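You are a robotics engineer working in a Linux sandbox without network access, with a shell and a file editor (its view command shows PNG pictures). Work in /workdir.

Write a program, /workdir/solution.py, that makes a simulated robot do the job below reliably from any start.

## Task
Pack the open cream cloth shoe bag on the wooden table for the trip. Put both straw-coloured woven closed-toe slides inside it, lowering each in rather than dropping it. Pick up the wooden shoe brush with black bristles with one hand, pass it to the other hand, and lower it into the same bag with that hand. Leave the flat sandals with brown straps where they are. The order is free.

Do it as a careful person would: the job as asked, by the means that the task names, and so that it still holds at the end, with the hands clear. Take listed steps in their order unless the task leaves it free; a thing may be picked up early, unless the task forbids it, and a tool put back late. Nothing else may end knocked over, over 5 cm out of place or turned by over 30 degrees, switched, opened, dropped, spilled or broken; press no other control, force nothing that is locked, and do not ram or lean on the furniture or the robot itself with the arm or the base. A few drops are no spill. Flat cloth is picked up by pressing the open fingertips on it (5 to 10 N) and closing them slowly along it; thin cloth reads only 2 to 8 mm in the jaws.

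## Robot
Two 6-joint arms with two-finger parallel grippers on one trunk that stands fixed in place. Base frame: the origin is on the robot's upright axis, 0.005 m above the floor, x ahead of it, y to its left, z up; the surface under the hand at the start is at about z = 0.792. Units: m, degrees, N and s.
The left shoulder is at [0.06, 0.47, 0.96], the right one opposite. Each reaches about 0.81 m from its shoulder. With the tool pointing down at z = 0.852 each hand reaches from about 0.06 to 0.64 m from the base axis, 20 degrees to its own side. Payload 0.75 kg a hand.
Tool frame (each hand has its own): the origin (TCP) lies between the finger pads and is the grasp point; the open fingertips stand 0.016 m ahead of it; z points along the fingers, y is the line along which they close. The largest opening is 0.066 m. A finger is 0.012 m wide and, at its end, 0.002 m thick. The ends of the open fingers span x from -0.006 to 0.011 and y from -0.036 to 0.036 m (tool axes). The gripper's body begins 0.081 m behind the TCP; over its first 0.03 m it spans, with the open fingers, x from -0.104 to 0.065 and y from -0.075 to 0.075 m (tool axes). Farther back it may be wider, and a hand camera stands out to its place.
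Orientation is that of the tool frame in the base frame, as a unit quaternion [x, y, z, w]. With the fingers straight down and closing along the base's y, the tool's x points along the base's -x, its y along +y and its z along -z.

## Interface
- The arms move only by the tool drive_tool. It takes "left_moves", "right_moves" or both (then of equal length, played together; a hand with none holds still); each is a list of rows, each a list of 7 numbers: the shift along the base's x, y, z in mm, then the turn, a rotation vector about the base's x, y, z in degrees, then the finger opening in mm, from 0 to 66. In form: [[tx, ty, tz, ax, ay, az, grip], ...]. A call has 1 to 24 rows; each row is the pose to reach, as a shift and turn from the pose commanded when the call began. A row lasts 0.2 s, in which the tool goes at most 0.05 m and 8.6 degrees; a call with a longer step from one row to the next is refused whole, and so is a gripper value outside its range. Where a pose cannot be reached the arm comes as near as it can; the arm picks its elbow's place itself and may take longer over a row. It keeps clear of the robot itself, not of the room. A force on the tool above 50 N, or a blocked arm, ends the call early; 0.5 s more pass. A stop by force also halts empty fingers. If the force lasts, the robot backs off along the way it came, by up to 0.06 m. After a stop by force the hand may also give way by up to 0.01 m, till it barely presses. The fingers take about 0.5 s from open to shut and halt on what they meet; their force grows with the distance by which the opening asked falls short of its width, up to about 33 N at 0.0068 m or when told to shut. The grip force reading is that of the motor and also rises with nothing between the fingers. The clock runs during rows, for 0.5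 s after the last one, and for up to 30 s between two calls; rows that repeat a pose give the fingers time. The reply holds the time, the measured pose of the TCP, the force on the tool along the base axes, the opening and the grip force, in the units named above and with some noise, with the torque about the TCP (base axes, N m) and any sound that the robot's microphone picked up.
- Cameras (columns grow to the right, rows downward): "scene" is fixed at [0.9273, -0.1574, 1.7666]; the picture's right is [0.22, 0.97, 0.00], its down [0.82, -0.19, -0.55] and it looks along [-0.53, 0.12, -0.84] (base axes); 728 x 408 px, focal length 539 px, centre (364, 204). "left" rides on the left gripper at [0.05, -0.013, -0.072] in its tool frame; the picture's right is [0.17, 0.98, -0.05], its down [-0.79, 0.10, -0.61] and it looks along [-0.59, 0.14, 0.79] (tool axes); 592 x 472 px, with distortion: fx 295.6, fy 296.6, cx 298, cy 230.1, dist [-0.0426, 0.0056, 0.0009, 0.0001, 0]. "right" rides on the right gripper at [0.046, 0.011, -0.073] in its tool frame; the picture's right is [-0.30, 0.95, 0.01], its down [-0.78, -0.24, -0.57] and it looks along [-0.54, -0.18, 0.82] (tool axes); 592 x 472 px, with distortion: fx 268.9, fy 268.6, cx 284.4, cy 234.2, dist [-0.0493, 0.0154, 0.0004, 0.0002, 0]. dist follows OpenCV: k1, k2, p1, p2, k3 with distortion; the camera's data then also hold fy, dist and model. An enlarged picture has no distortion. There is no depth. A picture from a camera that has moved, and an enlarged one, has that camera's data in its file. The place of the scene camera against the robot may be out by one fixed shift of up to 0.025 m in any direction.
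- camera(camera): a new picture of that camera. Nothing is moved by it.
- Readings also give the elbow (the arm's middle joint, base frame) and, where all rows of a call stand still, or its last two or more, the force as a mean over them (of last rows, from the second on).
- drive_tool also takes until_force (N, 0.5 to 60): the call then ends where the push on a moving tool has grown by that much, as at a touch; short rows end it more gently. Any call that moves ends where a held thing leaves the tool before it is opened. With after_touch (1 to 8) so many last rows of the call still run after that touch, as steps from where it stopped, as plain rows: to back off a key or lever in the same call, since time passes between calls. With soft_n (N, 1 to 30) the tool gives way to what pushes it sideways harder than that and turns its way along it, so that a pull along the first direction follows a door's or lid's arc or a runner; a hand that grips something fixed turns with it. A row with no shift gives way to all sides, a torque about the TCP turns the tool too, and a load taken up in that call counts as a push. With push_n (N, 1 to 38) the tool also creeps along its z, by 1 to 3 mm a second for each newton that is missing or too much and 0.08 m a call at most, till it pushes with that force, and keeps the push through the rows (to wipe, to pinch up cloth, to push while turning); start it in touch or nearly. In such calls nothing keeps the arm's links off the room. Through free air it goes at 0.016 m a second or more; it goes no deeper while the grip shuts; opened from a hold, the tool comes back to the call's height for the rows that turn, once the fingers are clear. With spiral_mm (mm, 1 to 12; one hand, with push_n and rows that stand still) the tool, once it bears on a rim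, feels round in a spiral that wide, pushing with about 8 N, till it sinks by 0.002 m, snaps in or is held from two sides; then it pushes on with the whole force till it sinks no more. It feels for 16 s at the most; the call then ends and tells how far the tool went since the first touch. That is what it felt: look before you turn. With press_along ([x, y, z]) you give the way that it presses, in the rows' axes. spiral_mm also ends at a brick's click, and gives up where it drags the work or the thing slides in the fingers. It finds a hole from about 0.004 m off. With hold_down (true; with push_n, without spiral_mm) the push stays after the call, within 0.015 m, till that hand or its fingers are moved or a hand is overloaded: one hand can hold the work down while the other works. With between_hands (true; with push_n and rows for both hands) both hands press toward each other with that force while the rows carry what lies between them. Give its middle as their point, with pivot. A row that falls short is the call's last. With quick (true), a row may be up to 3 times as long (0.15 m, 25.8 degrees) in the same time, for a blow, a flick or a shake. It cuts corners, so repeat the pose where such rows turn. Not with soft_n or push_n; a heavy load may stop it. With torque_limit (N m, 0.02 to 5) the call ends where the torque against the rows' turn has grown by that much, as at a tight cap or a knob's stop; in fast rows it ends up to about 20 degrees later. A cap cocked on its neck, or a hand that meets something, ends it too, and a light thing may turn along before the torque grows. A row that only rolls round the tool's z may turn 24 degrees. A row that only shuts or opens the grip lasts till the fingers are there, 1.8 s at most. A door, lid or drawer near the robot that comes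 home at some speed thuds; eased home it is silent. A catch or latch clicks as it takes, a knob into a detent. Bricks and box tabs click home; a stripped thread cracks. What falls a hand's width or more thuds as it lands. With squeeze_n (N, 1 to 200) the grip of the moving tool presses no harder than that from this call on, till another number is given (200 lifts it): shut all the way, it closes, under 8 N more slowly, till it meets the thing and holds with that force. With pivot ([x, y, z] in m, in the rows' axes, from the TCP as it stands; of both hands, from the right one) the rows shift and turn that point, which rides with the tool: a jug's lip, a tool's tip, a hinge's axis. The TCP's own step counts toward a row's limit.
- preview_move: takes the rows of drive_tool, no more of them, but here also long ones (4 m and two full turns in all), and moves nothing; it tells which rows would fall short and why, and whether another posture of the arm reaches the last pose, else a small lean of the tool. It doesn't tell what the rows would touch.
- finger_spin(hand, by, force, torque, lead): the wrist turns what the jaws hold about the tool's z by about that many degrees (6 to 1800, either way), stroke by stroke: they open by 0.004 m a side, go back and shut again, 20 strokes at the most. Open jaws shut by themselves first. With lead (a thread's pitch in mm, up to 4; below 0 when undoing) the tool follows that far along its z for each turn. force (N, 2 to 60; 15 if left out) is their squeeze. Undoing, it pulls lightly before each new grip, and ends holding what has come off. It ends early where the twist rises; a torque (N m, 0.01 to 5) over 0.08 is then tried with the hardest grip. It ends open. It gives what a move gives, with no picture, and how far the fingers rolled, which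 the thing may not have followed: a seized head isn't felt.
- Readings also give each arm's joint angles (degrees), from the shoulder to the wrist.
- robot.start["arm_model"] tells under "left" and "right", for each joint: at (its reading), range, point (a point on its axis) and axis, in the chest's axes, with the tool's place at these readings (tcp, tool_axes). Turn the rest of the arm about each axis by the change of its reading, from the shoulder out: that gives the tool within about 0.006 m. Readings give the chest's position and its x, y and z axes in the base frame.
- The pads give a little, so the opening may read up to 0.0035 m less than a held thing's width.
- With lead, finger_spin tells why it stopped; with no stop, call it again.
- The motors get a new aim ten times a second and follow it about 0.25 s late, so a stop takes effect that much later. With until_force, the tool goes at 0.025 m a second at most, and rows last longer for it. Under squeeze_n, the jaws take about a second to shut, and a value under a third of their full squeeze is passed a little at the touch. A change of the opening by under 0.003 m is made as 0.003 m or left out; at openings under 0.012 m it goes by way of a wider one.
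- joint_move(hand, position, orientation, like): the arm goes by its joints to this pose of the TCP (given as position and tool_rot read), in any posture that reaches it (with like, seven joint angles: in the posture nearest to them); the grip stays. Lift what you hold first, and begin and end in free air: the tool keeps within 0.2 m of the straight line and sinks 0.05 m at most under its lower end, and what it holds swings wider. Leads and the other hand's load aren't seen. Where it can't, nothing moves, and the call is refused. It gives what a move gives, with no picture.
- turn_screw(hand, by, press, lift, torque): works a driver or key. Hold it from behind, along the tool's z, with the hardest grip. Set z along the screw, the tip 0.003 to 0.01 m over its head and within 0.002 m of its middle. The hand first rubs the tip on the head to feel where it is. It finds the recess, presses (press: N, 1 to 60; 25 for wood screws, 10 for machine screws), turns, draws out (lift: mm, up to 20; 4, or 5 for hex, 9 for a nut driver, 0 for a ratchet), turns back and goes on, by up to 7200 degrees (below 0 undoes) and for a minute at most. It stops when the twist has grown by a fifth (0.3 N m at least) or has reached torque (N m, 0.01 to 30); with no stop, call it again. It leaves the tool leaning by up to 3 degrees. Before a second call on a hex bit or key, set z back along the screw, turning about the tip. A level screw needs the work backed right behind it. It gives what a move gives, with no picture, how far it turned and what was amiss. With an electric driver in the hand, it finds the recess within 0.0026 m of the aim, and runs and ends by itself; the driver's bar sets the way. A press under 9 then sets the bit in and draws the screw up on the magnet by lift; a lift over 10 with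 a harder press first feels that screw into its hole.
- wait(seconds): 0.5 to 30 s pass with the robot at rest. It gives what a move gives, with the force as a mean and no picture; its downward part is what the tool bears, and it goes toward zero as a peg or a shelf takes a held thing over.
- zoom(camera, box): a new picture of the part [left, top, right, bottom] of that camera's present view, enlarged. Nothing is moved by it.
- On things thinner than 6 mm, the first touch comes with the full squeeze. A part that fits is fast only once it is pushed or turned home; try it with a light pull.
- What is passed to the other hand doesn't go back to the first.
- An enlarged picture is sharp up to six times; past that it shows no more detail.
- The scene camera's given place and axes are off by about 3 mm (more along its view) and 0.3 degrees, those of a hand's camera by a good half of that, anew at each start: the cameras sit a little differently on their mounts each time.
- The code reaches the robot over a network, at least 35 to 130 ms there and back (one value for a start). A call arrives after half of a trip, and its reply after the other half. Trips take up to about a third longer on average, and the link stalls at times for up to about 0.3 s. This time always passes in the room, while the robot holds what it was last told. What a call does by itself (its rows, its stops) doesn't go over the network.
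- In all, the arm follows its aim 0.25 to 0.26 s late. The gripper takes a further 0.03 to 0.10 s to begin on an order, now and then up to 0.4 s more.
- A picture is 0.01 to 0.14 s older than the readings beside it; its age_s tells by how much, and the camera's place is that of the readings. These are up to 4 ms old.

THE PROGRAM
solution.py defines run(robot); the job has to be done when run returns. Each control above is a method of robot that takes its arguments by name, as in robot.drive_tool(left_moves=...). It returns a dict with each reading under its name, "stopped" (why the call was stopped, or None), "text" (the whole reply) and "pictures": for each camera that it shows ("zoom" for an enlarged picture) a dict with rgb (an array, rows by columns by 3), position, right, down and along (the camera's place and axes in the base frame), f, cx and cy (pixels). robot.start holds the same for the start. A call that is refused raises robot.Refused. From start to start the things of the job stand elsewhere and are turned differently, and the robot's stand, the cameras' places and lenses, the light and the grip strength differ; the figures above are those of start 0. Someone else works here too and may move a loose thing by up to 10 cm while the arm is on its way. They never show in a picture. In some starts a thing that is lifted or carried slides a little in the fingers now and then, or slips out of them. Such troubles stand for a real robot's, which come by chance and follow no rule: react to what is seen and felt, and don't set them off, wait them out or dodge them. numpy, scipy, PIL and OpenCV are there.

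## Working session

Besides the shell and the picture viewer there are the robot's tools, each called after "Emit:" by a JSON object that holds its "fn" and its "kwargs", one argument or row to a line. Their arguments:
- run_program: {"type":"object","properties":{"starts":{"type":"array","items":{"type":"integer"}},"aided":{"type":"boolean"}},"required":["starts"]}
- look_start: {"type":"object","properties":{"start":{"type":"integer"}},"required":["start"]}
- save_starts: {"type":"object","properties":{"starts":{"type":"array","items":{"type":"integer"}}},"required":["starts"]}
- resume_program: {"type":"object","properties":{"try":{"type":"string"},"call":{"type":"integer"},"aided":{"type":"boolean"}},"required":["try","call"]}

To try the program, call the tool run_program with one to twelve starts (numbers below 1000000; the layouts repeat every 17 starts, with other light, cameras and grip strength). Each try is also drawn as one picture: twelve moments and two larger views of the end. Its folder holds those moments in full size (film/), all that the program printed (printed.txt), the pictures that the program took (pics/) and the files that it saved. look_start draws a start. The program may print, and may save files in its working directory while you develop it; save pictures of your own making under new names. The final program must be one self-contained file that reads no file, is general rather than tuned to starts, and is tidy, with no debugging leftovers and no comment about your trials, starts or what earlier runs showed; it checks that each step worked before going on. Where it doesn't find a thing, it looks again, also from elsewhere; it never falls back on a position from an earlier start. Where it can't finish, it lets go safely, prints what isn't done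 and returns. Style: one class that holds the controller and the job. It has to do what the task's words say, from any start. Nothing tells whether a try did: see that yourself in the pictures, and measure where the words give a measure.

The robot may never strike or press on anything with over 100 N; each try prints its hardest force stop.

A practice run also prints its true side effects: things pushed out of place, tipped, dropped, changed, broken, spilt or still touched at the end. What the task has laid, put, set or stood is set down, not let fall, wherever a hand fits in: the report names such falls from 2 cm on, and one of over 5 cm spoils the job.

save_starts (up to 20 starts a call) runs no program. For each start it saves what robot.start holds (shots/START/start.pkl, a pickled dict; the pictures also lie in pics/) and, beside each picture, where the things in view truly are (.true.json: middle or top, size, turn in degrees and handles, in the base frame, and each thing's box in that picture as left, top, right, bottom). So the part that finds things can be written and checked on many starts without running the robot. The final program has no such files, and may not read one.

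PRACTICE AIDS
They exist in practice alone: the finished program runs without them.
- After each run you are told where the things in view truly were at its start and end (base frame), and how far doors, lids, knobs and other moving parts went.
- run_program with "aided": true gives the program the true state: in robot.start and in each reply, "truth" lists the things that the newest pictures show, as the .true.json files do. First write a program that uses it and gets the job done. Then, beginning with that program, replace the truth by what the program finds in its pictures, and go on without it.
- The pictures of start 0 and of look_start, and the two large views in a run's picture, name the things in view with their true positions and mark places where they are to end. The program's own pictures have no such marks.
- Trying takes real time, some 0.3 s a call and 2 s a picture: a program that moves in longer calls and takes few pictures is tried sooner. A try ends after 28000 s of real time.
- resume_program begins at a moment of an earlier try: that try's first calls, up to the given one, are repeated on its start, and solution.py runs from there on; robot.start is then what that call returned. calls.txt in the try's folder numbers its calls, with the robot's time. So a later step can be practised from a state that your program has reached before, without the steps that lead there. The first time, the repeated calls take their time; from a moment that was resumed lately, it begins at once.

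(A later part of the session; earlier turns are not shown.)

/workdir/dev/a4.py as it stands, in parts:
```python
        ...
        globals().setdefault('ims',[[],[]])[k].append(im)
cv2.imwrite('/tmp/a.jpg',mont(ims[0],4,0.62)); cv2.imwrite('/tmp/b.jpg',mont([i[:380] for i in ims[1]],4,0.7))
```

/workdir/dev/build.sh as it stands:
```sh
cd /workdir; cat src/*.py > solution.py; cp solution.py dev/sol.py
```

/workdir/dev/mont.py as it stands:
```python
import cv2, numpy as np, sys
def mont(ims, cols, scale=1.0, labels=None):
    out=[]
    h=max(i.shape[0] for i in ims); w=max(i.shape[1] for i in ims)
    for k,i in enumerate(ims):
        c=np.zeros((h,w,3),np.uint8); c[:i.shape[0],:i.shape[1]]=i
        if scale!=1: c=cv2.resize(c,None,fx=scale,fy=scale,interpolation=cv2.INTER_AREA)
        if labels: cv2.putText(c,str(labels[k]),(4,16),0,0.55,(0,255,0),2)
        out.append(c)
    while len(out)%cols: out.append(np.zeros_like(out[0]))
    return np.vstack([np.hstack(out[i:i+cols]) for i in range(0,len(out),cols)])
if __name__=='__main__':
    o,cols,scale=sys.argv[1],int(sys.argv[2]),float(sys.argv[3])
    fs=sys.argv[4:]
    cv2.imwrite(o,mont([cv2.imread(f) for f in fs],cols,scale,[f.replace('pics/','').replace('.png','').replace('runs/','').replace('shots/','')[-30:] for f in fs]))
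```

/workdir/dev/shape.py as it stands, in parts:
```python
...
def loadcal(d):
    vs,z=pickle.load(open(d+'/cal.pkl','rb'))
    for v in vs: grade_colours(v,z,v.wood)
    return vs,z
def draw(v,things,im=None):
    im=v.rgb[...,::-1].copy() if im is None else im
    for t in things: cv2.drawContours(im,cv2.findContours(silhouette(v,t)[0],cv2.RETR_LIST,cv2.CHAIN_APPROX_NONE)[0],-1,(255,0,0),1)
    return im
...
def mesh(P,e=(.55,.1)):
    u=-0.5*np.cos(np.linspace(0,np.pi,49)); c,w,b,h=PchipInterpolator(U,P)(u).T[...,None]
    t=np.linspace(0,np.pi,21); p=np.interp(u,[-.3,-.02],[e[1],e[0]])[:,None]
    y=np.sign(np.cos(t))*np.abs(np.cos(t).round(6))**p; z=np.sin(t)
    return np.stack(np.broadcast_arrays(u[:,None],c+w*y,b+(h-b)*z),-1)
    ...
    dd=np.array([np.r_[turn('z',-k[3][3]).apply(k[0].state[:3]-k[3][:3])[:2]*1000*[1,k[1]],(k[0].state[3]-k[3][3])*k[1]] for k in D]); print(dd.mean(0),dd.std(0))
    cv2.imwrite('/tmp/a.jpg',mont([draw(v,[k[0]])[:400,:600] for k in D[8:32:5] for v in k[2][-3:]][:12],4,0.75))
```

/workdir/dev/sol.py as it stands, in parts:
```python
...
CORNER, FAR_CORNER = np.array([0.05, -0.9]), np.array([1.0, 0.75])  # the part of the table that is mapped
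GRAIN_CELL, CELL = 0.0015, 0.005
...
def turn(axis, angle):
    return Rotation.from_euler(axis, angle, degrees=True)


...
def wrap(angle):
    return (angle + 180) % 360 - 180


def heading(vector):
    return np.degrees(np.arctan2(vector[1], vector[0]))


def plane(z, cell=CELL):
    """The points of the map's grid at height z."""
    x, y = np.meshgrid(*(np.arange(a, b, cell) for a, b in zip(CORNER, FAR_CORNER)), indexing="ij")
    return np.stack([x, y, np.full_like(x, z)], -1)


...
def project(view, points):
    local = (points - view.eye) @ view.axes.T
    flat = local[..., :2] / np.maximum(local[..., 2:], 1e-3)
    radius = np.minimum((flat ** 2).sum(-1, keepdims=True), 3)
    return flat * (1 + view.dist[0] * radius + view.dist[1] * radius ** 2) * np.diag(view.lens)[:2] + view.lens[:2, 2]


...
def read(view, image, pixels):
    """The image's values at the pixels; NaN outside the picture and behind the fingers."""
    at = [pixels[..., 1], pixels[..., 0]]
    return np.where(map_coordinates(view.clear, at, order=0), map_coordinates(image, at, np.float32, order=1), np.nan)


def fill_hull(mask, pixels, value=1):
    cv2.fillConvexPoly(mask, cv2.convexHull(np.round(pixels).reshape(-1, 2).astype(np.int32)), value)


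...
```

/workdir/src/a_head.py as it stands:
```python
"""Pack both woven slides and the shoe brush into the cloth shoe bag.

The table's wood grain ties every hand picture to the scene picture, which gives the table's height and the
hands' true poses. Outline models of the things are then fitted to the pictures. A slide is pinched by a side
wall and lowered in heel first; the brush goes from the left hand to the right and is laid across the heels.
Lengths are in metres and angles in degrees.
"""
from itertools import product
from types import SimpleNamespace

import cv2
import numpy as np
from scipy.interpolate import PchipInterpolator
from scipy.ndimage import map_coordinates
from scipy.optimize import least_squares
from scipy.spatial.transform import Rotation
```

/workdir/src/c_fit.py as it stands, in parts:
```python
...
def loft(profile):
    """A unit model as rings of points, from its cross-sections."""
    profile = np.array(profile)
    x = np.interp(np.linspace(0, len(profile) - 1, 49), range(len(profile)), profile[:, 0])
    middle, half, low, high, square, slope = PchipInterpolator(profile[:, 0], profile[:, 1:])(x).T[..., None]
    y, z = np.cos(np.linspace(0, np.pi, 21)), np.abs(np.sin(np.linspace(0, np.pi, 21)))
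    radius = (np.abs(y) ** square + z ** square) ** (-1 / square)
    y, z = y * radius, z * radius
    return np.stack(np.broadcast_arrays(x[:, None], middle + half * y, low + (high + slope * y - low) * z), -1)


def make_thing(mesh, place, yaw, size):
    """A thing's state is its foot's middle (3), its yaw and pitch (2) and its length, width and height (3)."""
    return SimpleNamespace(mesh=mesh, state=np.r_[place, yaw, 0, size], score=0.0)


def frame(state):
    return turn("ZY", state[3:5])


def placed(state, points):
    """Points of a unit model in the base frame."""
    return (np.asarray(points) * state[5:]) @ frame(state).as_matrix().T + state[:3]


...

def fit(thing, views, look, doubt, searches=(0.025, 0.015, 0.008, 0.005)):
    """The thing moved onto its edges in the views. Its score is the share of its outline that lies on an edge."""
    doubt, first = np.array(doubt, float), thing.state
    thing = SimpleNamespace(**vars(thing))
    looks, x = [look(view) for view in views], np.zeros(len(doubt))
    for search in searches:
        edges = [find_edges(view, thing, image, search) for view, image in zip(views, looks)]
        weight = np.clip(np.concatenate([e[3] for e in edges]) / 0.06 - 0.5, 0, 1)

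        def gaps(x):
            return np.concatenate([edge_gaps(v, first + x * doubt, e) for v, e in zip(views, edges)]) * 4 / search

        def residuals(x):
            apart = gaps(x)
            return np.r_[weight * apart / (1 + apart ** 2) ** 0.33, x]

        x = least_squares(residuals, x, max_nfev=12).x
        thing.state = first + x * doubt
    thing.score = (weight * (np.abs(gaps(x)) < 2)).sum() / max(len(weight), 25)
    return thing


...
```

View /tmp/bag.jpg

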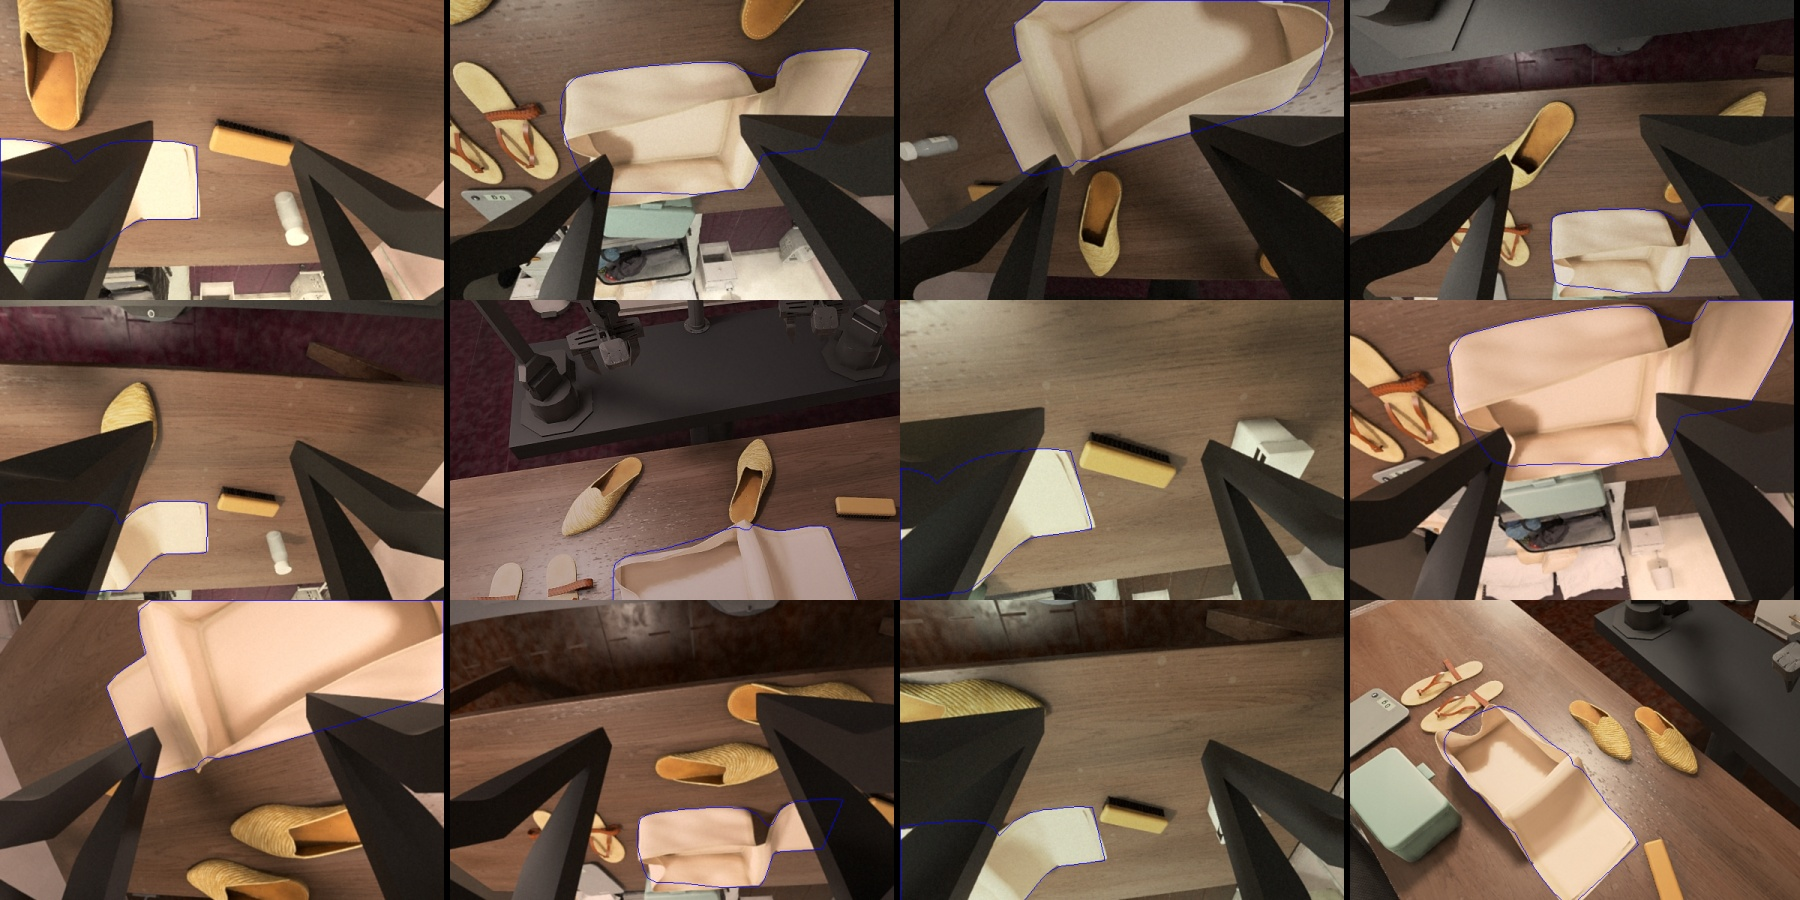

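```bash
cd /workdir && python - <<'EOF'
p='src/a_head.py'; s=open(p).read()
s=s.rstrip('\n')+'''

# Outlines as cross-sections of a unit model: place along it, middle, half width, bottom, top, squareness.
SLIDE = [[-0.50, -0.01, 0.07, 0.19, 0.23, 10], [-0.48, -0.01, 0.21, 0.18, 0.25, 10],
         [-0.44, -0.01, 0.30, 0.18, 0.26, 10], [-0.38, -0.01, 0.36, 0.17, 0.29, 10],
         [-0.25, 0.00, 0.37, 0.18, 0.52, 10], [-0.12, 0.02, 0.37, 0.14, 0.75, 6],
         [-0.02, 0.03, 0.42, 0.09, 0.89, 3.4], [0.10, 0.01, 0.50, 0.08, 0.76, 3.4],
         [0.22, -0.01, 0.50, 0.09, 0.59, 2.9], [0.33, -0.03, 0.39, 0.11, 0.48, 2.7],
         [0.42, -0.06, 0.25, 0.13, 0.41, 2.7], [0.48, -0.07, 0.12, 0.14, 0.32, 2.7],
         [0.50, -0.07, 0.05, 0.13, 0.22, 2.7]]
BRUSH = [[-0.50, 0, 0.36, 0.67, 0.87, 5], [-0.48, 0, 0.47, 0.66, 0.97, 5], [-0.42, 0, 0.5, 0.67, 1, 5],
         [-0.14, 0, 0.5, 0.67, 1, 5], [0.14, 0, 0.5, 0.67, 1, 5],
         [0.42, 0, 0.5, 0.67, 1, 5], [0.48, 0, 0.47, 0.66, 0.97, 5], [0.50, 0, 0.36, 0.67, 0.87, 5]]
BAG = [[-0.50, -0.04, 0.50, 0.08, 1.00, 3], [-0.42, -0.03, 0.55, 0.06, 1.02, 3], [-0.15, -0.02, 0.55, 0, 1.02, 3.5],
       [0.15, -0.01, 0.54, 0, 1.12, 5], [0.42, 0, 0.51, 0.07, 1.22, 9], [0.52, -0.02, 0.47, 0.15, 1.25, 10],
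       [0.58, 0, 0.49, 0.65, 1.10, 10], [0.72, 0.01, 0.53, 0.19, 0.38, 10], [0.88, 0, 0.55, 0, 0.02, 10],
       [1.08, 0, 0.55, 0, 0.02, 10], [1.27, 0, 0.50, 0, 0.02, 10]]


'''
open(p,'w').write(s)
p='src/c_fit.py'; s=open(p).read()
s=s.replace("middle, half, low, high, square, slope =","middle, half, low, high, square =").replace("(high + slope * y - low)","(high - low)")
a=s.index('def make_thing('); b=s.index('def frame(')
s=s[:a]+'''def make_thing(name, profile, look, size, z):
    """A thing's state is its foot's middle (3), its yaw and pitch (2) and its length, width and height (3)."""
    return SimpleNamespace(name=name, mesh=loft(profile), look=look, state=np.r_[0, 0, z, 0, 0, size], score=0.0)


def moved(thing, place, yaw, mirror=1):
    state = np.r_[place, thing.state[len(place):3], yaw, thing.state[4:]]
    return SimpleNamespace(**{**vars(thing), "state": state, "mesh": thing.mesh * [1, mirror, 1]})


'''+s[b:]
s=s.replace("def fit(thing, views, look, doubt,","def fit(thing, views, doubt,").replace("[look(view) for view in views]","[thing.look(view) for view in views]")
s+='''def shown(views, look, points):
    """The mean of what the views show at the points; zero where none sees them."""
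    layers = np.array([read(view, look(view), project(view, points)) for view in views])
    return np.nansum(layers, 0) / np.maximum(np.isfinite(layers).sum(0), 1)


def footprint(thing, corner, shape):
    mask = np.zeros(shape, np.uint8)
    fill_hull(mask, (placed(thing.state, thing.mesh)[..., 1::-1] - corner[::-1]) / CELL)
    return mask


def propose(model, views, level, count):
    """Copies of the model at the places where the views, laid over each other from above, look most like it."""
    evidence = shown(views, model.look, plane(model.state[2] + level * model.state[7]))
    half = int(np.linalg.norm(model.mesh * model.state[5:], axis=-1).max() / CELL) + 5
    yaws, scores = np.arange(0, 360, 8), []
    for yaw in yaws:
        inside = footprint(moved(model, [0, 0], yaw), np.full(2, -half * CELL), (2 * half + 1,) * 2)
        ring = cv2.dilate(inside, np.ones((7, 7), np.uint8)) - inside
        scores.append(cv2.filter2D(evidence, -1, inside / inside.sum() - ring / ring.sum(), borderType=0))
    best, things = np.max(scores, 0), []
    while len(things) < count and best.max() > 0.03:
        i, j = np.unravel_index(best.argmax(), best.shape)
        things.append(moved(model, CORNER + CELL * np.array([i, j]), yaws[np.argmax([s[i, j] for s in scores])]))
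        cv2.circle(best, (int(j), int(i)), int(0.3 * model.state[5] / CELL), 0, -1)
    return things


'''
open(p,'w').write(s)
EOF
sh dev/build.sh; cd dev; cat > d3.py <<'EOF'
from shape import *
for d in sorted(glob.glob('/workdir/runs/00[89]_*'))[int(sys.argv[1])::2]:
    vs,z=loadcal(d); T=[v for v in vs if v.name=='scene'][-1].T; s=z/.8
    V=[v for v in vs if v.tag in('survey','scene')]; t0=time.time(); out=d[-7:]
    t=T['shoe bag']; c=np.array(t['corners']); yaw=heading(c[1]-c[0]+c[2]-c[3]); sb=np.linalg.norm((c[1]-c[0])[:2])/.537
    TT={'bag':[(np.r_[t['centre'][:2],z]+turn('z',yaw).apply([-.092*sb,0,0]),yaw)],'slide':[(T[n]['centre'],T[n]['yaw']) for n in('left woven slide','right woven slide')],'brush':[(T['shoe brush']['centre'],T['shoe brush']['yaw'])]}
    for name,P,lk,size,lev,cnt in(('slide',SLIDE,straw,[.27,.092,.064],.35,4),('brush',BRUSH,straw,[.149,.045,.042],.9,5),('bag',BAG,cream,[.3,.21,.1],.1,2)):
        m=make_thing(name,P,lk,np.array(size)*s,z); out+='\n  '+name
        for c in propose(m,V,lev,cnt):
            var=[moved(c,c.state[:2],c.state[3]+a,k) for a in((0,180) if name!='brush' else(0,)) for k in((1,-1) if name=='slide' else(1,))]
            F=sorted([fit(x,V,np.r_[.03,.03,0,10,0,m.state[5:]*(.01 if name=='bag' else .02)],(.04,.025,.015,.008) if name=='bag' else (.025,.015,.008,.005)) for x in var],key=lambda f:-f.score); f=F[0]
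            p,y=min(TT[name],key=lambda q:np.linalg.norm(f.state[:2]-q[0][:2])); e=(f.state[:2]-p[:2])*1000
            col=np.mean(shown(V,lk,placed(f.state,f.mesh[8:-8,7:14])))
            out+=' |'+' '.join(f'{x.score:.2f}' for x in F)+f' c{col:.2f}'+(f' e{e.round().astype(int)}{wrap(f.state[3]-y):.0f}' if np.abs(e).max()<80 else ' X')
    print(out,round(time.time()-t0,1))
EOF
export OMP_NUM_THREADS=1 OPENBLAS_NUM_THREADS=1; python d3.py 0 >/tmp/0.txt & python d3.py 1; wait; cat /tmp/0.txt
```

```text
_start4
  slide |0.99 0.57 0.45 0.44 c0.42 e[3 0]0 |0.92 0.67 0.50 0.46 c0.39 e[6 1]-0 |0.36 0.36 0.23 0.19 c0.21 X |0.36 0.31 0.30 0.29 c0.34 e[ 14 -41]-6
  brush |0.98 c0.42 e[2 0]-180 |0.98 c0.42 e[2 0]0 |0.65 c0.35 e[-11 -14]-180 |0.44 c0.25 X |0.33 c0.25 X
  bag |0.69 0.23 c0.38 e[ 4 -1]0 |0.26 0.16 c0.35 X 4.1
_start7
  slide |0.86 0.61 0.45 0.38 c0.35 e[-3 -1]-0 |0.54 0.52 0.44 0.39 c0.30 e[ 0 -9]-9 |0.45 0.26 0.24 0.21 c0.35 e[-3  6]0 |0.22 0.21 0.19 0.18 c0.27 e[-77  61]113
  brush |0.98 c0.36 e[-4 -1]-0 |0.20 c0.34 X |0.67 c0.26 e[-11  14]180 |0.36 c0.33 X |0.41 c0.26 X
  bag |0.19 0.16 c0.29 X |0.38 0.19 c0.23 X 4.0
_start1
  slide |1.00 0.64 0.53 0.52 c0.42 e[-3  0]0 |0.97 0.74 0.52 0.44 c0.33 e[-2  1]-1 |0.43 0.36 0.17 0.16 c0.20 e[-65  14]175 |0.66 0.59 0.36 0.33 c0.26 X
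  brush |1.00 c0.44 e[-4 -1]-0 |0.52 c0.43 X |0.32 c0.38 X |1.00 c0.44 e[-4 -1]-0 |0.73 c0.39 e[-14  -7]-0
  bag |0.69 0.18 c0.37 e[-5 -3]-0 |0.32 0.06 c0.35 X 3.4
start11
  slide |0.88 0.57 0.55 0.54 c0.33 e[-1 -2]1 |0.28 0.18 0.16 0.14 c0.09 X |0.87 0.66 0.46 0.46 c0.25 e[0 0]1 |0.22 0.20 0.18 0.18 c0.18 X
  brush |0.99 c0.31 e[-6 -2]-180 |0.27 c0.35 X |0.21 c0.27 X |0.99 c0.31 e[-6 -2]-180 |0.39 c0.36 X
  bag |0.15 0.14 c0.36 X |0.25 0.24 c0.23 X 3.2
start13
  slide |0.99 0.72 0.46 0.44 c0.32 e[1 1]0 |0.85 0.60 0.44 0.43 c0.28 e[2 1]0 |0.37 0.34 0.31 0.30 c0.21 e[-10 -35]-8 |0.98 0.74 0.41 0.34 c0.32 e[1 1]0
  brush |0.99 c0.35 e[1 2]-0 |1.00 c0.35 e[1 2]180 |0.87 c0.35 e[-6  2]0 |0.30 c0.26 X |0.56 c0.27 X
  bag |0.23 0.17 c0.11 X |0.33 0.31 c0.07 X 3.4
start16
  slide |0.99 0.66 0.53 0.50 c0.43 e[-2 -2]-0 |0.92 0.71 0.54 0.48 c0.43 e[ 0 -2]0 |0.39 0.29 0.25 0.24 c0.40 e[ 3 22]-4 |0.56 0.55 0.39 0.27 c0.20 X
  brush |1.00 c0.44 e[-2  1]-179 |0.76 c0.34 e[ 6 22]-179 |0.70 c0.35 e[-11 -21]-179 |0.40 c0.43 X |0.33 c0.42 X
  bag |0.58 0.24 c0.30 e[-1 -2]0 |0.36 0.23 c0.31 X 3.4
_start6
  slide |0.98 0.68 0.52 0.47 c0.42 e[ 1 -2]0 |0.98 0.65 0.51 0.44 c0.41 e[ 1 -1]0 |0.78 0.58 0.31 0.22 c0.42 e[3 5]-0 |0.38 0.34 0.29 0.22 c0.33 e[ -9 -54]168
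  brush |0.99 c0.40 e[ 1 -1]-180 |0.26 c0.38 X |0.42 c0.39 X |0.25 c0.29 X |0.99 c0.40 e[ 1 -1]-180
  bag |0.25 0.18 c0.37 X |0.24 0.18 c0.09 X 3.4
_start9
  slide |0.98 0.66 0.49 0.48 c0.33 e[1 1]0 |0.97 0.73 0.43 0.39 c0.33 e[1 1]0 |0.38 0.38 0.36 0.34 c0.13 X |0.20 0.20 0.16 0.16 c0.16 X
  brush |1.00 c0.41 e[1 1]180 |0.52 c0.36 X |1.00 c0.41 e[1 1]180 |0.38 c0.32 X |0.67 c0.35 e[-15  -6]0
  bag |0.68 0.26 c0.38 e[-1 -1]-0 |0.35 0.18 c0.35 X 3.4
_start3
  slide |0.90 0.60 0.48 0.44 c0.28 e[ 0 -1]0 |0.67 0.56 0.37 0.31 c0.23 e[ 3 -4]0 |0.31 0.30 0.30 0.19 c0.24 e[ 12 -42]-11 |0.48 0.29 0.25 0.16 c0.24 e[8 5]2
  brush |0.98 c0.27 e[-1 -1]-180 |0.43 c0.26 X |0.41 c0.30 X |0.97 c0.27 e[1 1]-180 |0.97 c0.27 e[-2 -2]-180
  bag |0.29 0.13 c0.29 X |0.67 0.21 c0.33 e[ 0 -3]0 3.9
_start5
  slide |1.00 0.65 0.54 0.47 c0.33 e[1 0]0 |0.95 0.62 0.45 0.40 c0.32 e[ 2 -1]0 |0.35 0.30 0.28 0.26 c0.23 e[-44 -37]165 |0.84 0.51 0.28 0.22 c0.33 e[4 4]0
  brush |1.00 c0.35 e[1 1]1 |0.39 c0.35 X |0.34 c0.32 X |0.74 c0.30 e[-6 18]-179 |0.78 c0.29 e[ 10 -19]1
  bag |0.41 0.23 c0.25 X |0.16 0.12 c0.19 X 4.0
_start0
  slide |0.94 0.52 0.45 0.41 c0.41 e[0 0]0 |1.00 0.78 0.42 0.35 c0.36 e[-1  2]0 |0.25 0.24 0.14 0.14 c0.23 e[-66  35]-177 |0.59 0.51 0.33 0.30 c0.28 X
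  brush |1.00 c0.44 e[-2 -1]-0 |0.35 c0.40 X |0.79 c0.33 e[ 3 18]-180 |0.73 c0.36 e[ -7 -21]180 |0.29 c0.34 X
  bag |0.37 0.13 c0.34 X |0.69 0.18 c0.37 e[-1 -2]0 3.3
start10
  slide |1.00 0.63 0.51 0.49 c0.43 e[ 2 -3]-0 |0.61 0.47 0.33 0.33 c0.36 e[ 2 -5]-1 |0.98 0.68 0.34 0.33 c0.43 e[ 2 -2]-0 |0.66 0.64 0.39 0.38 c0.27 X
  brush |0.38 c0.39 X |0.68 c0.24 e[ 2 -4]180 |0.27 c0.28 X |0.32 c0.39 X |0.26 c0.32 X
  bag |0.52 0.23 c0.37 e[ 0 -6]-0 |0.28 0.13 c0.35 X 3.3
start12
  slide |0.98 0.61 0.42 0.32 c0.35 e[3 1]-1 |0.94 0.54 0.44 0.42 c0.34 e[5 0]0 |0.87 0.46 0.43 0.27 c0.35 e[ 7 -2]-1 |0.24 0.23 0.19 0.18 c0.15 X
  brush |0.97 c0.40 e[5 3]-0 |0.84 c0.40 e[5 9]-0 |0.94 c0.41 e[5 2]-0 |0.54 c0.35 X |0.44 c0.40 X
  bag |0.36 0.14 c0.37 X |0.74 0.35 c0.39 e[ 4 -1]-0 3.4
start15
  slide |0.92 0.69 0.51 0.49 c0.27 e[ 1 -1]0 |0.86 0.66 0.46 0.44 c0.24 e[0 2]0 |0.27 0.25 0.21 0.18 c0.22 e[16 75]168 |0.25 0.19 0.18 0.18 c0.21 e[63 69]163
  brush |0.42 c0.31 X |0.99 c0.26 e[-1  5]-179 |0.39 c0.34 X |0.28 c0.32 X |0.46 c0.30 X
  bag |0.16 0.13 c0.34 X |0.21 0.14 c0.26 X 3.3
_start2
  slide |0.97 0.62 0.52 0.51 c0.38 e[-1 -1]0 |0.98 0.67 0.46 0.40 c0.38 e[-2 -2]1 |0.80 0.69 0.49 0.42 c0.29 X |0.26 0.22 0.15 0.13 c0.15 X
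  brush |0.98 c0.44 e[1 0]-0 |0.41 c0.37 X |0.99 c0.44 e[0 0]180 |0.99 c0.44 e[1 0]180 |0.30 c0.36 X
  bag |0.77 0.37 c0.41 e[-4 -3]-0 |0.35 0.19 c0.39 X 3.3
_start8
  slide |0.74 0.70 0.45 0.38 c0.29 e[4 8]1 |0.84 0.62 0.51 0.42 c0.30 e[2 3]1 |0.31 0.27 0.27 0.23 c0.20 X |0.17 0.14 0.14 0.12 c0.23 X
  brush |0.99 c0.34 e[1 4]180 |0.99 c0.34 e[1 4]-0 |0.41 c0.34 X |0.66 c0.27 e[-14 -21]-180 |0.30 c0.36 X
  bag |0.21 0.20 c0.35 X |0.66 0.22 c0.39 e[0 5]0 3.3
```

```bash
cd /workdir && python - <<'EOF'
p='src/c_fit.py'; s=open(p).read()
a=s.index("    yaws, scores = np.arange(0, 360, 8)"); b=s.index("    best, things =")
s=s[:a]+'''    yaws, scores, band = np.arange(0, 360, 4), [], np.ones((7, 7), np.uint8)
    for yaw in yaws:
        inside = footprint(moved(model, [0, 0], yaw), np.full(2, -half * CELL), (2 * half + 1,) * 2)
        inner, outer = inside - cv2.erode(inside, band), cv2.dilate(inside, band) - inside
        scores.append(cv2.filter2D(evidence, -1, inner / inner.sum() - outer / outer.sum(), borderType=0))
'''+s[b:]
open(p,'w').write(s)
EOF
sh dev/build.sh; cd dev; cat > d4.py <<'EOF'
from shape import *
ims=[]; im2=[]
for d in sorted(glob.glob('/workdir/runs/00[89]_*')):
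    vs,z=loadcal(d); T=[v for v in vs if v.name=='scene'][-1].T; s=z/.8
    V=[v for v in vs if v.tag in('survey','scene')]; out=d[-7:]+str([int(getattr(v,'ok',0)) for v in V])
    t=T['shoe bag']; c=np.array(t['corners']); yaw=heading(c[1]-c[0]+c[2]-c[3]); sb=np.linalg.norm((c[1]-c[0])[:2])/.537
    p=np.r_[t['centre'][:2],z]+turn('z',yaw).apply([-.092*sb,0,0])
    m=make_thing('bag',BAG,cream,np.array([.3,.21,.1])*s,z)
    ev=(shown(V,cream,plane(z))*550).astype(np.uint8)[...,None].repeat(3,-1)
    for k,c in enumerate(propose(m,V,0.05,3)):
        out+=f' |{((c.state[:2]-p[:2])*1000).round().astype(int)} {wrap(c.state[3]-yaw):.0f}'
        if k==0: cv2.drawContours(ev,cv2.findContours(footprint(c,CORNER,ev.shape[:2]),0,1)[0],-1,(0,0,255))
    print(out); ims.append(ev)
    if d.endswith(('t10','t7','t3')):
        th=[moved(make_thing('',P,straw,T[n]['size'],z),T[n]['centre'][:2],T[n]['yaw'],k) for n,P,k in(('shoe brush',BRUSH,1),('left woven slide',SLIDE,1),('right woven slide',SLIDE,-1))]
        im2+=[draw(v,th)[:420,:640] for v in V[-4:]]
cv2.imwrite('/tmp/a.jpg',mont(ims,4,1));cv2.imwrite('/tmp/b.jpg',mont(im2,4,.7))
EOF
python d4.py
```

```text
_start3[1, 1, 1, 1, 0] |[-24  -2] -4 |[  6 223] 176 |[196 -67] 84
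_start4[1, 1, 1, 1, 0] |[-9 -7] -2 |[  6 223] 178 |[ 201 -162] -2
_start5[1, 1, 1, 1, 0] |[ 19 232] -178 |[ 4 -3] 2 |[204 -88] 94
_start7[1, 1, 1, 0, 0] |[ 315 -168] 177 |[ -5 202] -179 |[ 0 -3] 1
_start0[1, 1, 1, 0] |[-7 -5] 1 |[  8 225] -179 |[258 -80] 85
_start1[1, 1, 1, 0] |[283 -36] 88 |[ 68 -31] -92 |[ -2 204] -180
start10[1, 1, 0, 0] |[265 -67] 90 |[ 55 -47] -90 |[ 290 -277] 2
start11[1, 1, 1, 0] |[  -1 -558] 88 |[-236 -553] -92 |[-276 -283] 180
start12[1, 1, 1, 0] |[ 5 -4] -0 |[  0 226] 180 |[205 -69] 88
start13[1, 1, 1, 0] |[357 -11] -175 |[ 362 -211] 5 |[132 -51] -87
start15[1, 1, 1, 0] |[-317 -511] -84 |[ -87 -516] 96 |[-317 -256] -180
start16[1, 1, 1, 0] |[ 153 -379] -7 |[-2 -4] 1 |[ 168 -149] 173
_start2[1, 1, 1, 0] |[-15 194] -179 |[  5 -11] 1 |[235 -36] 85
_start6[1, 1, 1, 0] |[ -47 1084] -86 |[ 188 1079] 94 |[ 18 139] -110
_start8[1, 1, 1, 0] |[136 -41] -8 |[151 189] 172 |[-4 -1] 0
_start9[1, 1, 1, 0] |[-18 222] -179 |[ 2 -8] 1 |[182  87] 173
```

View /tmp/a.jpg

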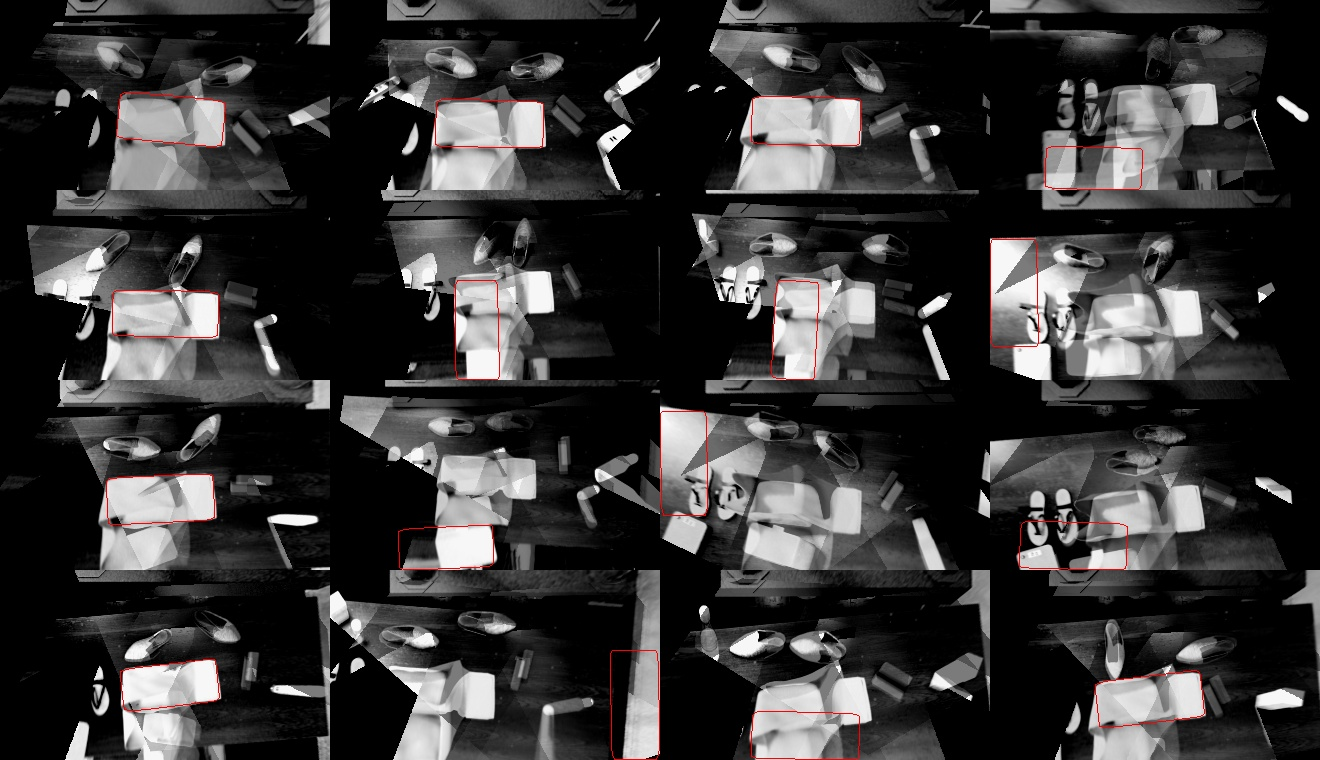

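View /tmp/b.jpg

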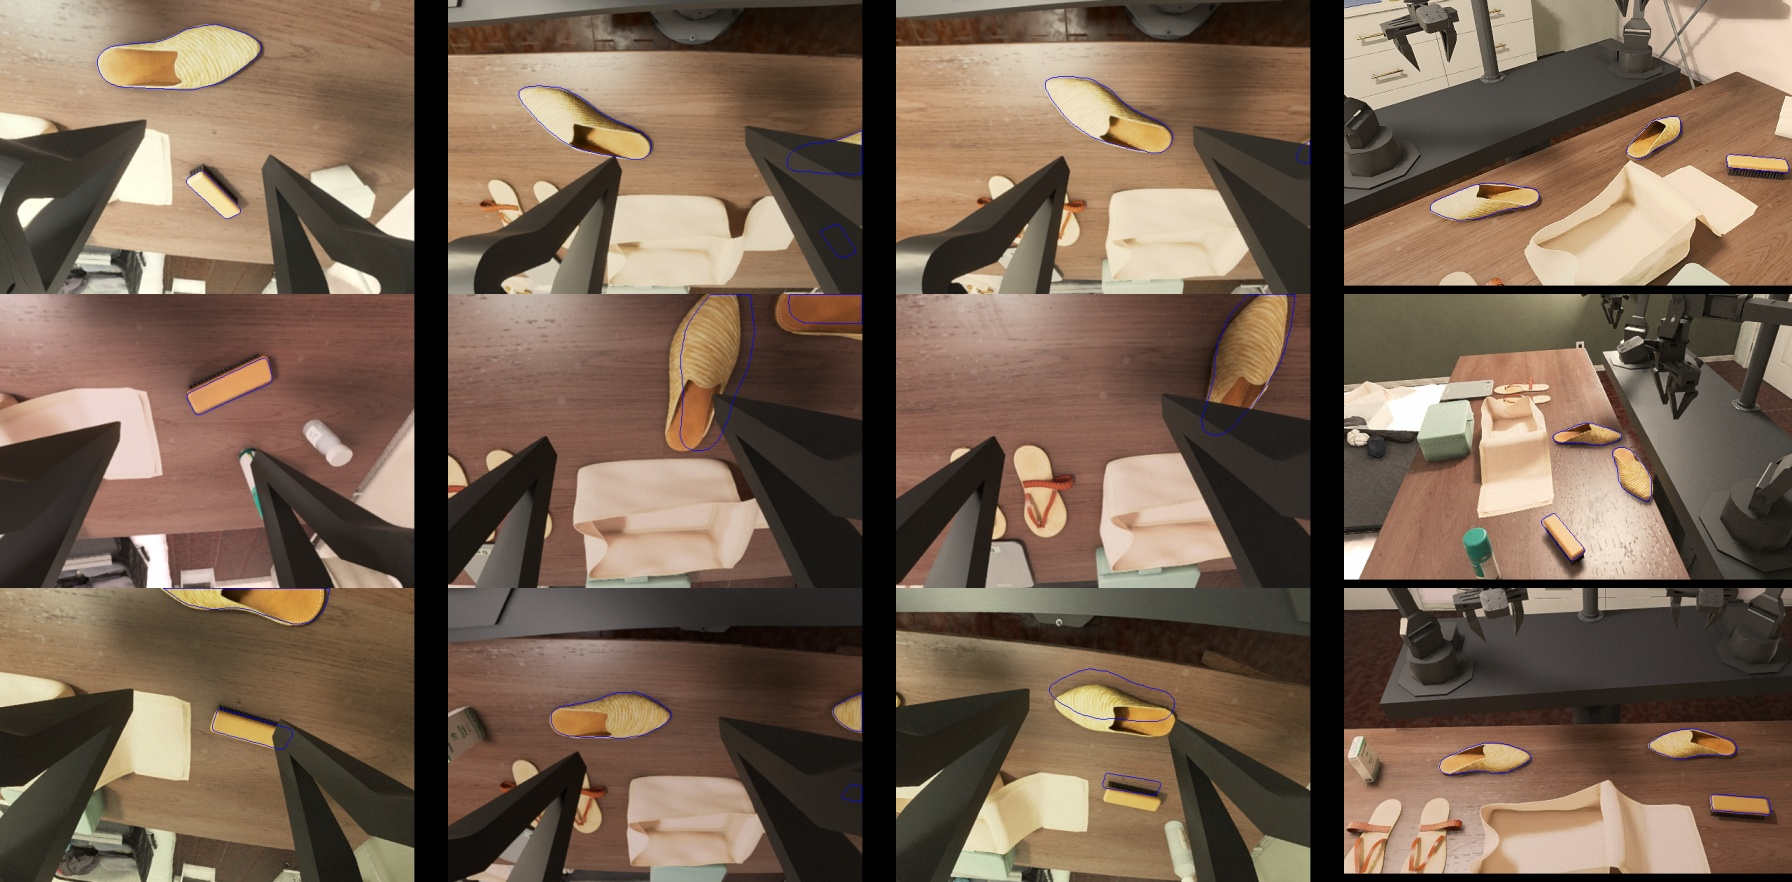

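```bash
cd /workdir && python - <<'EOF'
p='src/c_fit.py'; s=open(p).read()
a=s.index("def shown("); b=s.index("def footprint(")
s=s[:a]+'''def fuse(layers):
    """The mean of the layers that know a value; zero where none does."""
    return np.nansum(layers, 0) / np.maximum(np.isfinite(layers).sum(0), 1)


'''+s[b:]
a=s.index("def propose("); b=s.index("    best, things =")
s=s[:a]+'''def propose(model, views, level, count):
    """Copies of the model where the views' edges, laid over each other from above, best follow its footprint."""
    points = plane(model.state[2] + level * model.state[7])
    slopes = np.array([np.gradient(read(view, model.look(view), project(view, points))) for view in views])
    slopes = fuse(slopes / np.sqrt((slopes ** 2).sum(1, keepdims=True) + 0.05 ** 2))
    half = int(np.linalg.norm(model.mesh * model.state[5:], axis=-1).max() / CELL) + 5
    yaws, scores = np.arange(0, 360, 4), []
    for yaw in yaws:
        inside = footprint(moved(model, [0, 0], yaw), np.full(2, -half * CELL), (2 * half + 1,) * 2)
        rim = np.array(np.gradient(cv2.GaussianBlur(inside.astype(float), None, 1)))
        rim /= np.hypot(*rim).sum()
        scores.append(sum(cv2.filter2D(a, -1, b, borderType=cv2.BORDER_CONSTANT) for a, b in zip(slopes, rim)))
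'''+s[b:]
open(p,'w').write(s)
EOF
sh dev/build.sh; cd dev; sed -i 's/shown(V,cream,plane(z))/fuse([read(v,cream(v),project(v,plane(z))) for v in V])/; s/if v.tag in(.survey.,.scene.)\]; out/if v.tag in("survey","scene") and getattr(v,"ok",v.name=="scene")]; out/' d4.py; python d4.py; python - <<'EOF'
from shape import *
for d in ('008_start7','009_start10','009_start8','008_start3'):
  vs,z=loadcal('/workdir/runs/'+d); print(d)
  for v in vs:
    if hasattr(v,'ties') and v.tag in('','survey','bag'): print(v.name,v.tag,len(v.ties[0]),getattr(v,'ok',0),v.error[:3].round(1),(v.error[3:]*1000).round(1))
EOF
```

```text
_start3[1, 1, 1, 1, 0] |[-24  -2] -4 |[  6 228] 176 |[256 -72] 84
_start4[1, 1, 1, 1, 0] |[-14  -7] -2 |[  1 223] 178 |[-9 83] -2
_start5[1, 1, 1, 1, 0] |[-36  -8] -6 |[  9 217] 174 |[-16 622] -170
_start7[1, 1, 1, 0] |[ -5 207] -179 |[ 0 -3] 1 |[-255  222] -87
_start0[1, 1, 1, 0] |[-7 -5] 1 |[  3 220] 177 |[-12  80] 1
_start1[1, 1, 1, 0] |[-22 209] 176 |[-32  -1] -4 |[58 -6] 12
start10[1, 1, 0] |[  5 203] 178 |[-30  -7] -6 |[-15  78] -2
start11[1, 1, 1, 0] |[-21 217] 176 |[-31 -18] -4 |[-231 -528] -88
start12[1, 1, 1, 0] |[ 5 -4] -0 |[  0 226] 180 |[ 0 86] -0
start13[1, 1, 1, 0] |[ 2 -6] 1 |[ 12 199] -179 |[307   4] 105
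start15[1, 1, 1, 0] |[-27  -6] -4 |[ 18 219] 176 |[-347 -486] 0
start16[1, 1, 1, 0] |[-2 -4] 1 |[-22 226] -179 |[-217 -549] -87
_start2[1, 1, 1, 0] |[-15 194] -179 |[  0 -11] 1 |[245 -36] 85
_start6[1, 1, 1, 0] |[  3 -11] 2 |[ 18 224] -178 |[ 223 1144] 90
_start8[1, 1, 1, 0] |[-24  -6] -4 |[-24 224] 176 |[-199    9] -112
_start9[1, 1, 1, 0] |[ 2 -8] 1 |[-18 222] -179 |[-33 307] -179
008_start7
right  86 True [-0.7  2.1  2.1] [ 0.   0.8 -0.5]
left  8 0 [0. 0. 0.] [0. 0. 0.]
left survey 110 True [ 3.4 -1.  -2. ] [3.  1.1 1.4]
left survey 84 True [ 3.8  0.  -1.9] [-0.3  1.   1.6]
right survey 33 True [-2.7  2.1 -2.1] [-0.5 -2.2 -1.2]
right survey 38 0 [0. 0. 0.] [0. 0. 0.]
right bag 121 True [-0.7  2.2  1.6] [-1.5  0.8  0.9]
right bag 123 True [-0.7  1.6  2.2] [ 0.5 -0.8 -4.5]
right bag 145 True [0.3 1.2 2.7] [-4.5 -0.8 -2.9]
009_start10
right  108 True [ 1.6 -0.4  1.5] [ 0.3  3.  -0.8]
left  94 True [-2.7  3.5  0.9] [-1.5  0.3  1.9]
left survey 116 True [-3.4  2.8  1.2] [-1.1 -0.7  0.6]
right bag 228 True [ 0.8 -1.2  1.6] [-1.5  3.2 -0.1]
right bag 277 True [ 0.7 -1.3  1.5] [ 1.1 -0.2 -1.6]
right survey 106 True [ 1.4 -0.6  1.4] [-1.3  4.4  0.4]
left survey 9 0 [0. 0. 0.] [0. 0. 0.]
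009_start8
right  136 True [1.2 4.4 0.4] [-1.  -1.6  0.6]
left  202 True [-0.3 -2.   0.8] [-1.3  0.4 -0. ]
left survey 249 True [ 0.8 -2.2 -0. ] [0.3 2.1 0.5]
right bag 222 True [2.8 3.4 1. ] [-1.  -0.5 -3.4]
right bag 204 True [2.8 3.5 0.7] [ 2.2 -1.8 -3.5]
right survey 256 True [0.9 4.5 0.4] [-1.9 -1.4  1. ]
left survey 257 True [-0.1 -2.2  0.2] [ 1.3  1.  -0. ]
008_start3
right  152 True [2.  0.8 2.3] [-2.8 -0.8 -1.4]
left  200 True [ 3.1 -1.1 -0. ] [3.5 2.1 2.9]
left survey 260 True [ 3.3 -0.6 -0.4] [2.6 3.1 3.4]
left survey 244 True [ 3.4  0.4 -0.2] [-1.1  2.8  2.4]
right survey 234 True [2.1 0.7 2.2] [-2.5 -1.1 -1.3]
right survey 199 True [2.  0.1 2.1] [-1.1 -0.6 -2.5]
right bag 151 True [ 1.4 -0.2  2.2] [-0.2 -0.7 -2.7]
right bag 227 True [ 1.1 -0.1  2.3] [-0.6 -1.3 -1.4]
right bag 16 False [ 2.1 -0.7  2.3] [0. 0. 0.]
```

```bash
cd /workdir && python - <<'EOF'
p='src/c_fit.py'; s=open(p).read()
s=s.replace('''"""A thing's state is its foot's middle (3), its yaw and pitch (2) and its length, width and height (3)."""''','''"""A thing's state is its foot's middle (3), its yaw, pitch and roll (3) and its length, width and height (3)."""''')
s=s.replace("np.r_[0, 0, z, 0, 0, size]","np.r_[0, 0, z, 0, 0, 0, size]").replace('turn("ZY", state[3:5])','turn("ZYX", state[3:6])').replace("state[5:]","state[6:]").replace("model.state[7]","model.state[8]").replace("model.state[5]","model.state[6]")
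open(p,'w').write(s)
EOF
sh dev/build.sh; cd dev; python - <<'EOF'
s=open('d3.py').read()
s=s.replace("if v.tag in('survey','scene')]","if v.tag in('survey','scene') and (v.name=='scene' or getattr(v,'ok',0) and len(v.ties[0])>50)]")
s=s.replace("10,0,m.state[5:]","10,0,0,m.state[6:]").replace("(0,180) if name!='brush'","(0,180) if name=='slide'").replace(",.1,2)",",.05,4)").replace(".35,4",".35,6")
s=s.replace("col=np.mean(shown(V,lk,placed(f.state,f.mesh[8:-8,7:14])))","sh=lambda lk,P:np.median(fuse([read(v,lk(v),project(v,placed(f.state,P))) for v in V])); col=sh(lk,f.mesh[8:-8,7:14]); red=sh(lambda v:v.red,f.mesh[6:13,8:13])-sh(lambda v:v.red,f.mesh[28:38,8:13])")
s=s.replace("' '.join(f'{x.score:.2f}' for x in F)+f' c{col:.2f}'","f'{f.score:.2f} c{col:.2f}'+(f' r{red:.2f}' if name=='slide' else '')")
s=s.replace("            out+=' |'","            if f.score>.5: out+=' |'").replace("'\\n  '+name","'  '+name.upper()")
open('d3.py','w').write(s)
EOF
export OMP_NUM_THREADS=1 OPENBLAS_NUM_THREADS=1; python d3.py 0 >/tmp/0.txt & python d3.py 1; wait; cat /tmp/0.txt
```

```text
_start4  SLIDE |0.97 c0.44 r0.11 e[3 0]0 |0.92 c0.41 r0.12 e[6 1]-0 |0.56 c0.15 r-0.10 X |0.59 c0.40 r0.14 e[ 7 11]1  BRUSH |0.93 c0.43 e[2 0]-180 |0.94 c0.43 e[2 0]-180 |0.63 c0.43 e[-12 -15]-180  BAG |0.69 c0.40 e[ 4 -1]0 6.7
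_start7  SLIDE |0.97 c0.35 r0.18 e[-3 -1]0 |0.90 c0.30 r0.09 e[-3 -1]1  BRUSH |0.58 c0.31 X |0.98 c0.36 e[-4 -1]180 |0.88 c0.17 X |0.50 c0.28 X  BAG |0.75 c0.22 e[-5 -4]-0 4.7
_start1  SLIDE |0.97 c0.34 r0.35 e[-2  1]-1 |1.00 c0.45 r0.19 e[-3  0]0 |0.62 c0.28 r-0.05 X  BRUSH |1.00 c0.45 e[-4 -1]180  BAG |0.69 c0.39 e[-5 -3]-0 |0.67 c0.39 e[-5 -3]-0 5.7
start11  SLIDE |0.89 c0.38 r0.16 e[-1 -2]1 |0.87 c0.23 r0.25 e[0 0]1  BRUSH |0.99 c0.32 e[-6 -2]0 |0.99 c0.32 e[-6 -2]0  BAG |0.60 c0.34 e[-4 -3]0 5.8
start13  SLIDE |0.98 c0.36 r0.16 e[1 1]0 |0.85 c0.24 r0.17 e[2 1]0  BRUSH |0.99 c0.35 e[1 2]-0 |0.54 c0.29 X |1.00 c0.35 e[1 2]-0 |0.87 c0.35 e[-6  2]0  BAG |0.73 c0.36 e[-1  0]-0 5.8
start16  SLIDE |0.99 c0.45 r0.15 e[-2 -2]-0 |0.94 c0.44 r0.16 e[ 0 -2]0 |0.56 c0.23 r-0.12 X |0.51 c0.21 r-0.01 X  BRUSH |1.00 c0.45 e[-2  1]1 |0.76 c0.45 e[ 6 22]1 |0.69 c0.45 e[-12 -22]1  BAG |0.59 c0.34 e[-1 -2]-0 5.9
_start6  SLIDE |0.98 c0.45 r0.19 e[ 1 -2]0 |0.98 c0.43 r0.18 e[ 1 -1]0 |0.88 c0.45 r0.20 e[2 2]0  BRUSH |0.99 c0.42 e[ 1 -1]0  BAG |0.72 c0.41 e[ 7 -9]1 5.9
_start9  SLIDE |0.98 c0.32 r0.25 e[1 1]0 |0.97 c0.32 r0.13 e[1 1]0 |0.86 c0.31 r0.28 e[ 3 -8]-0  BRUSH |1.00 c0.43 e[1 1]-0 |0.53 c0.45 X |0.53 c0.45 X |0.52 c0.44 X  BAG |0.69 c0.40 e[-1 -1]-0 |0.68 c0.40 e[-1 -1]-0 6.3
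_start3  SLIDE |0.90 c0.25 r0.09 e[ 0 -1]0 |0.68 c0.30 r0.11 e[ 3 -4]0  BRUSH |0.98 c0.27 e[-1 -1]0 |0.98 c0.27 e[-1 -1]0 |0.96 c0.28 e[2 1]0  BAG |0.66 c0.34 e[ 1 -3]0 |0.67 c0.34 e[ 0 -3]0 6.8
_start5  SLIDE |1.00 c0.34 r0.25 e[1 0]0 |0.95 c0.29 r0.19 e[ 2 -1]0  BRUSH |1.00 c0.36 e[1 1]-179 |0.74 c0.35 e[-6 18]-179  BAG |0.67 c0.39 e[ 1 -2]0 7.0
_start0  SLIDE |1.00 c0.38 r0.22 e[-1  2]0 |0.94 c0.45 r0.16 e[0 0]0 |0.58 c0.29 r-0.08 X  BRUSH |1.00 c0.45 e[-2 -1]-0 |0.79 c0.45 e[ 3 18]0 |0.73 c0.45 e[ -7 -21]-0  BAG |0.69 c0.39 e[-1 -2]0 5.7
start10  SLIDE |1.00 c0.45 r0.15 e[ 2 -3]-0 |1.00 c0.45 r0.29 e[ 2 -4]-1 |0.66 c0.26 r-0.08 X |0.54 c0.45 r0.32 e[  2 -15]3 |0.73 c0.45 r0.28 e[ 2 -1]-1  BRUSH |1.00 c0.45 e[ 2 -4]-0 |0.85 c0.07 X |0.78 c0.45 e[ 7 21]-0  BAG |0.67 c0.41 e[ 0 -7]-0 5.0
start12  SLIDE |0.98 c0.37 r0.14 e[3 1]-1 |0.93 c0.32 r0.03 e[5 0]0  BRUSH |0.97 c0.41 e[5 3]-0 |0.58 c0.16 X |0.52 c0.43 X |0.84 c0.41 e[5 9]-0 |0.54 c0.39 X  BAG |0.74 c0.40 e[ 4 -1]-0 |0.72 c0.40 e[4 4]-0 6.1
start15  SLIDE |0.86 c0.21 r0.17 e[0 2]0 |0.90 c0.22 r0.17 e[ 1 -1]0 |0.55 c0.20 r0.18 e[ -4 -15]-4  BRUSH |0.99 c0.27 e[-1  5]1  BAG |0.56 c0.31 e[-1  1]-0 6.1
_start2  SLIDE |0.96 c0.42 r0.30 e[-1 -1]0 |0.98 c0.38 r0.26 e[-2 -2]1 |0.84 c0.33 r0.16 X  BRUSH |0.98 c0.45 e[1 0]180 |0.75 c0.17 X  BAG |0.77 c0.43 e[-4 -3]-0 5.9
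_start8  SLIDE |0.76 c0.39 r0.17 e[4 8]1 |0.84 c0.29 r0.15 e[3 3]1  BRUSH |0.99 c0.35 e[1 4]-0 |0.73 c0.35 e[16 29]0 |0.69 c0.35 e[ -9 -12]-0 |0.54 c0.39 X  BAG |0.65 c0.41 e[1 4]0 |0.67 c0.41 e[0 9]0 6.0
```

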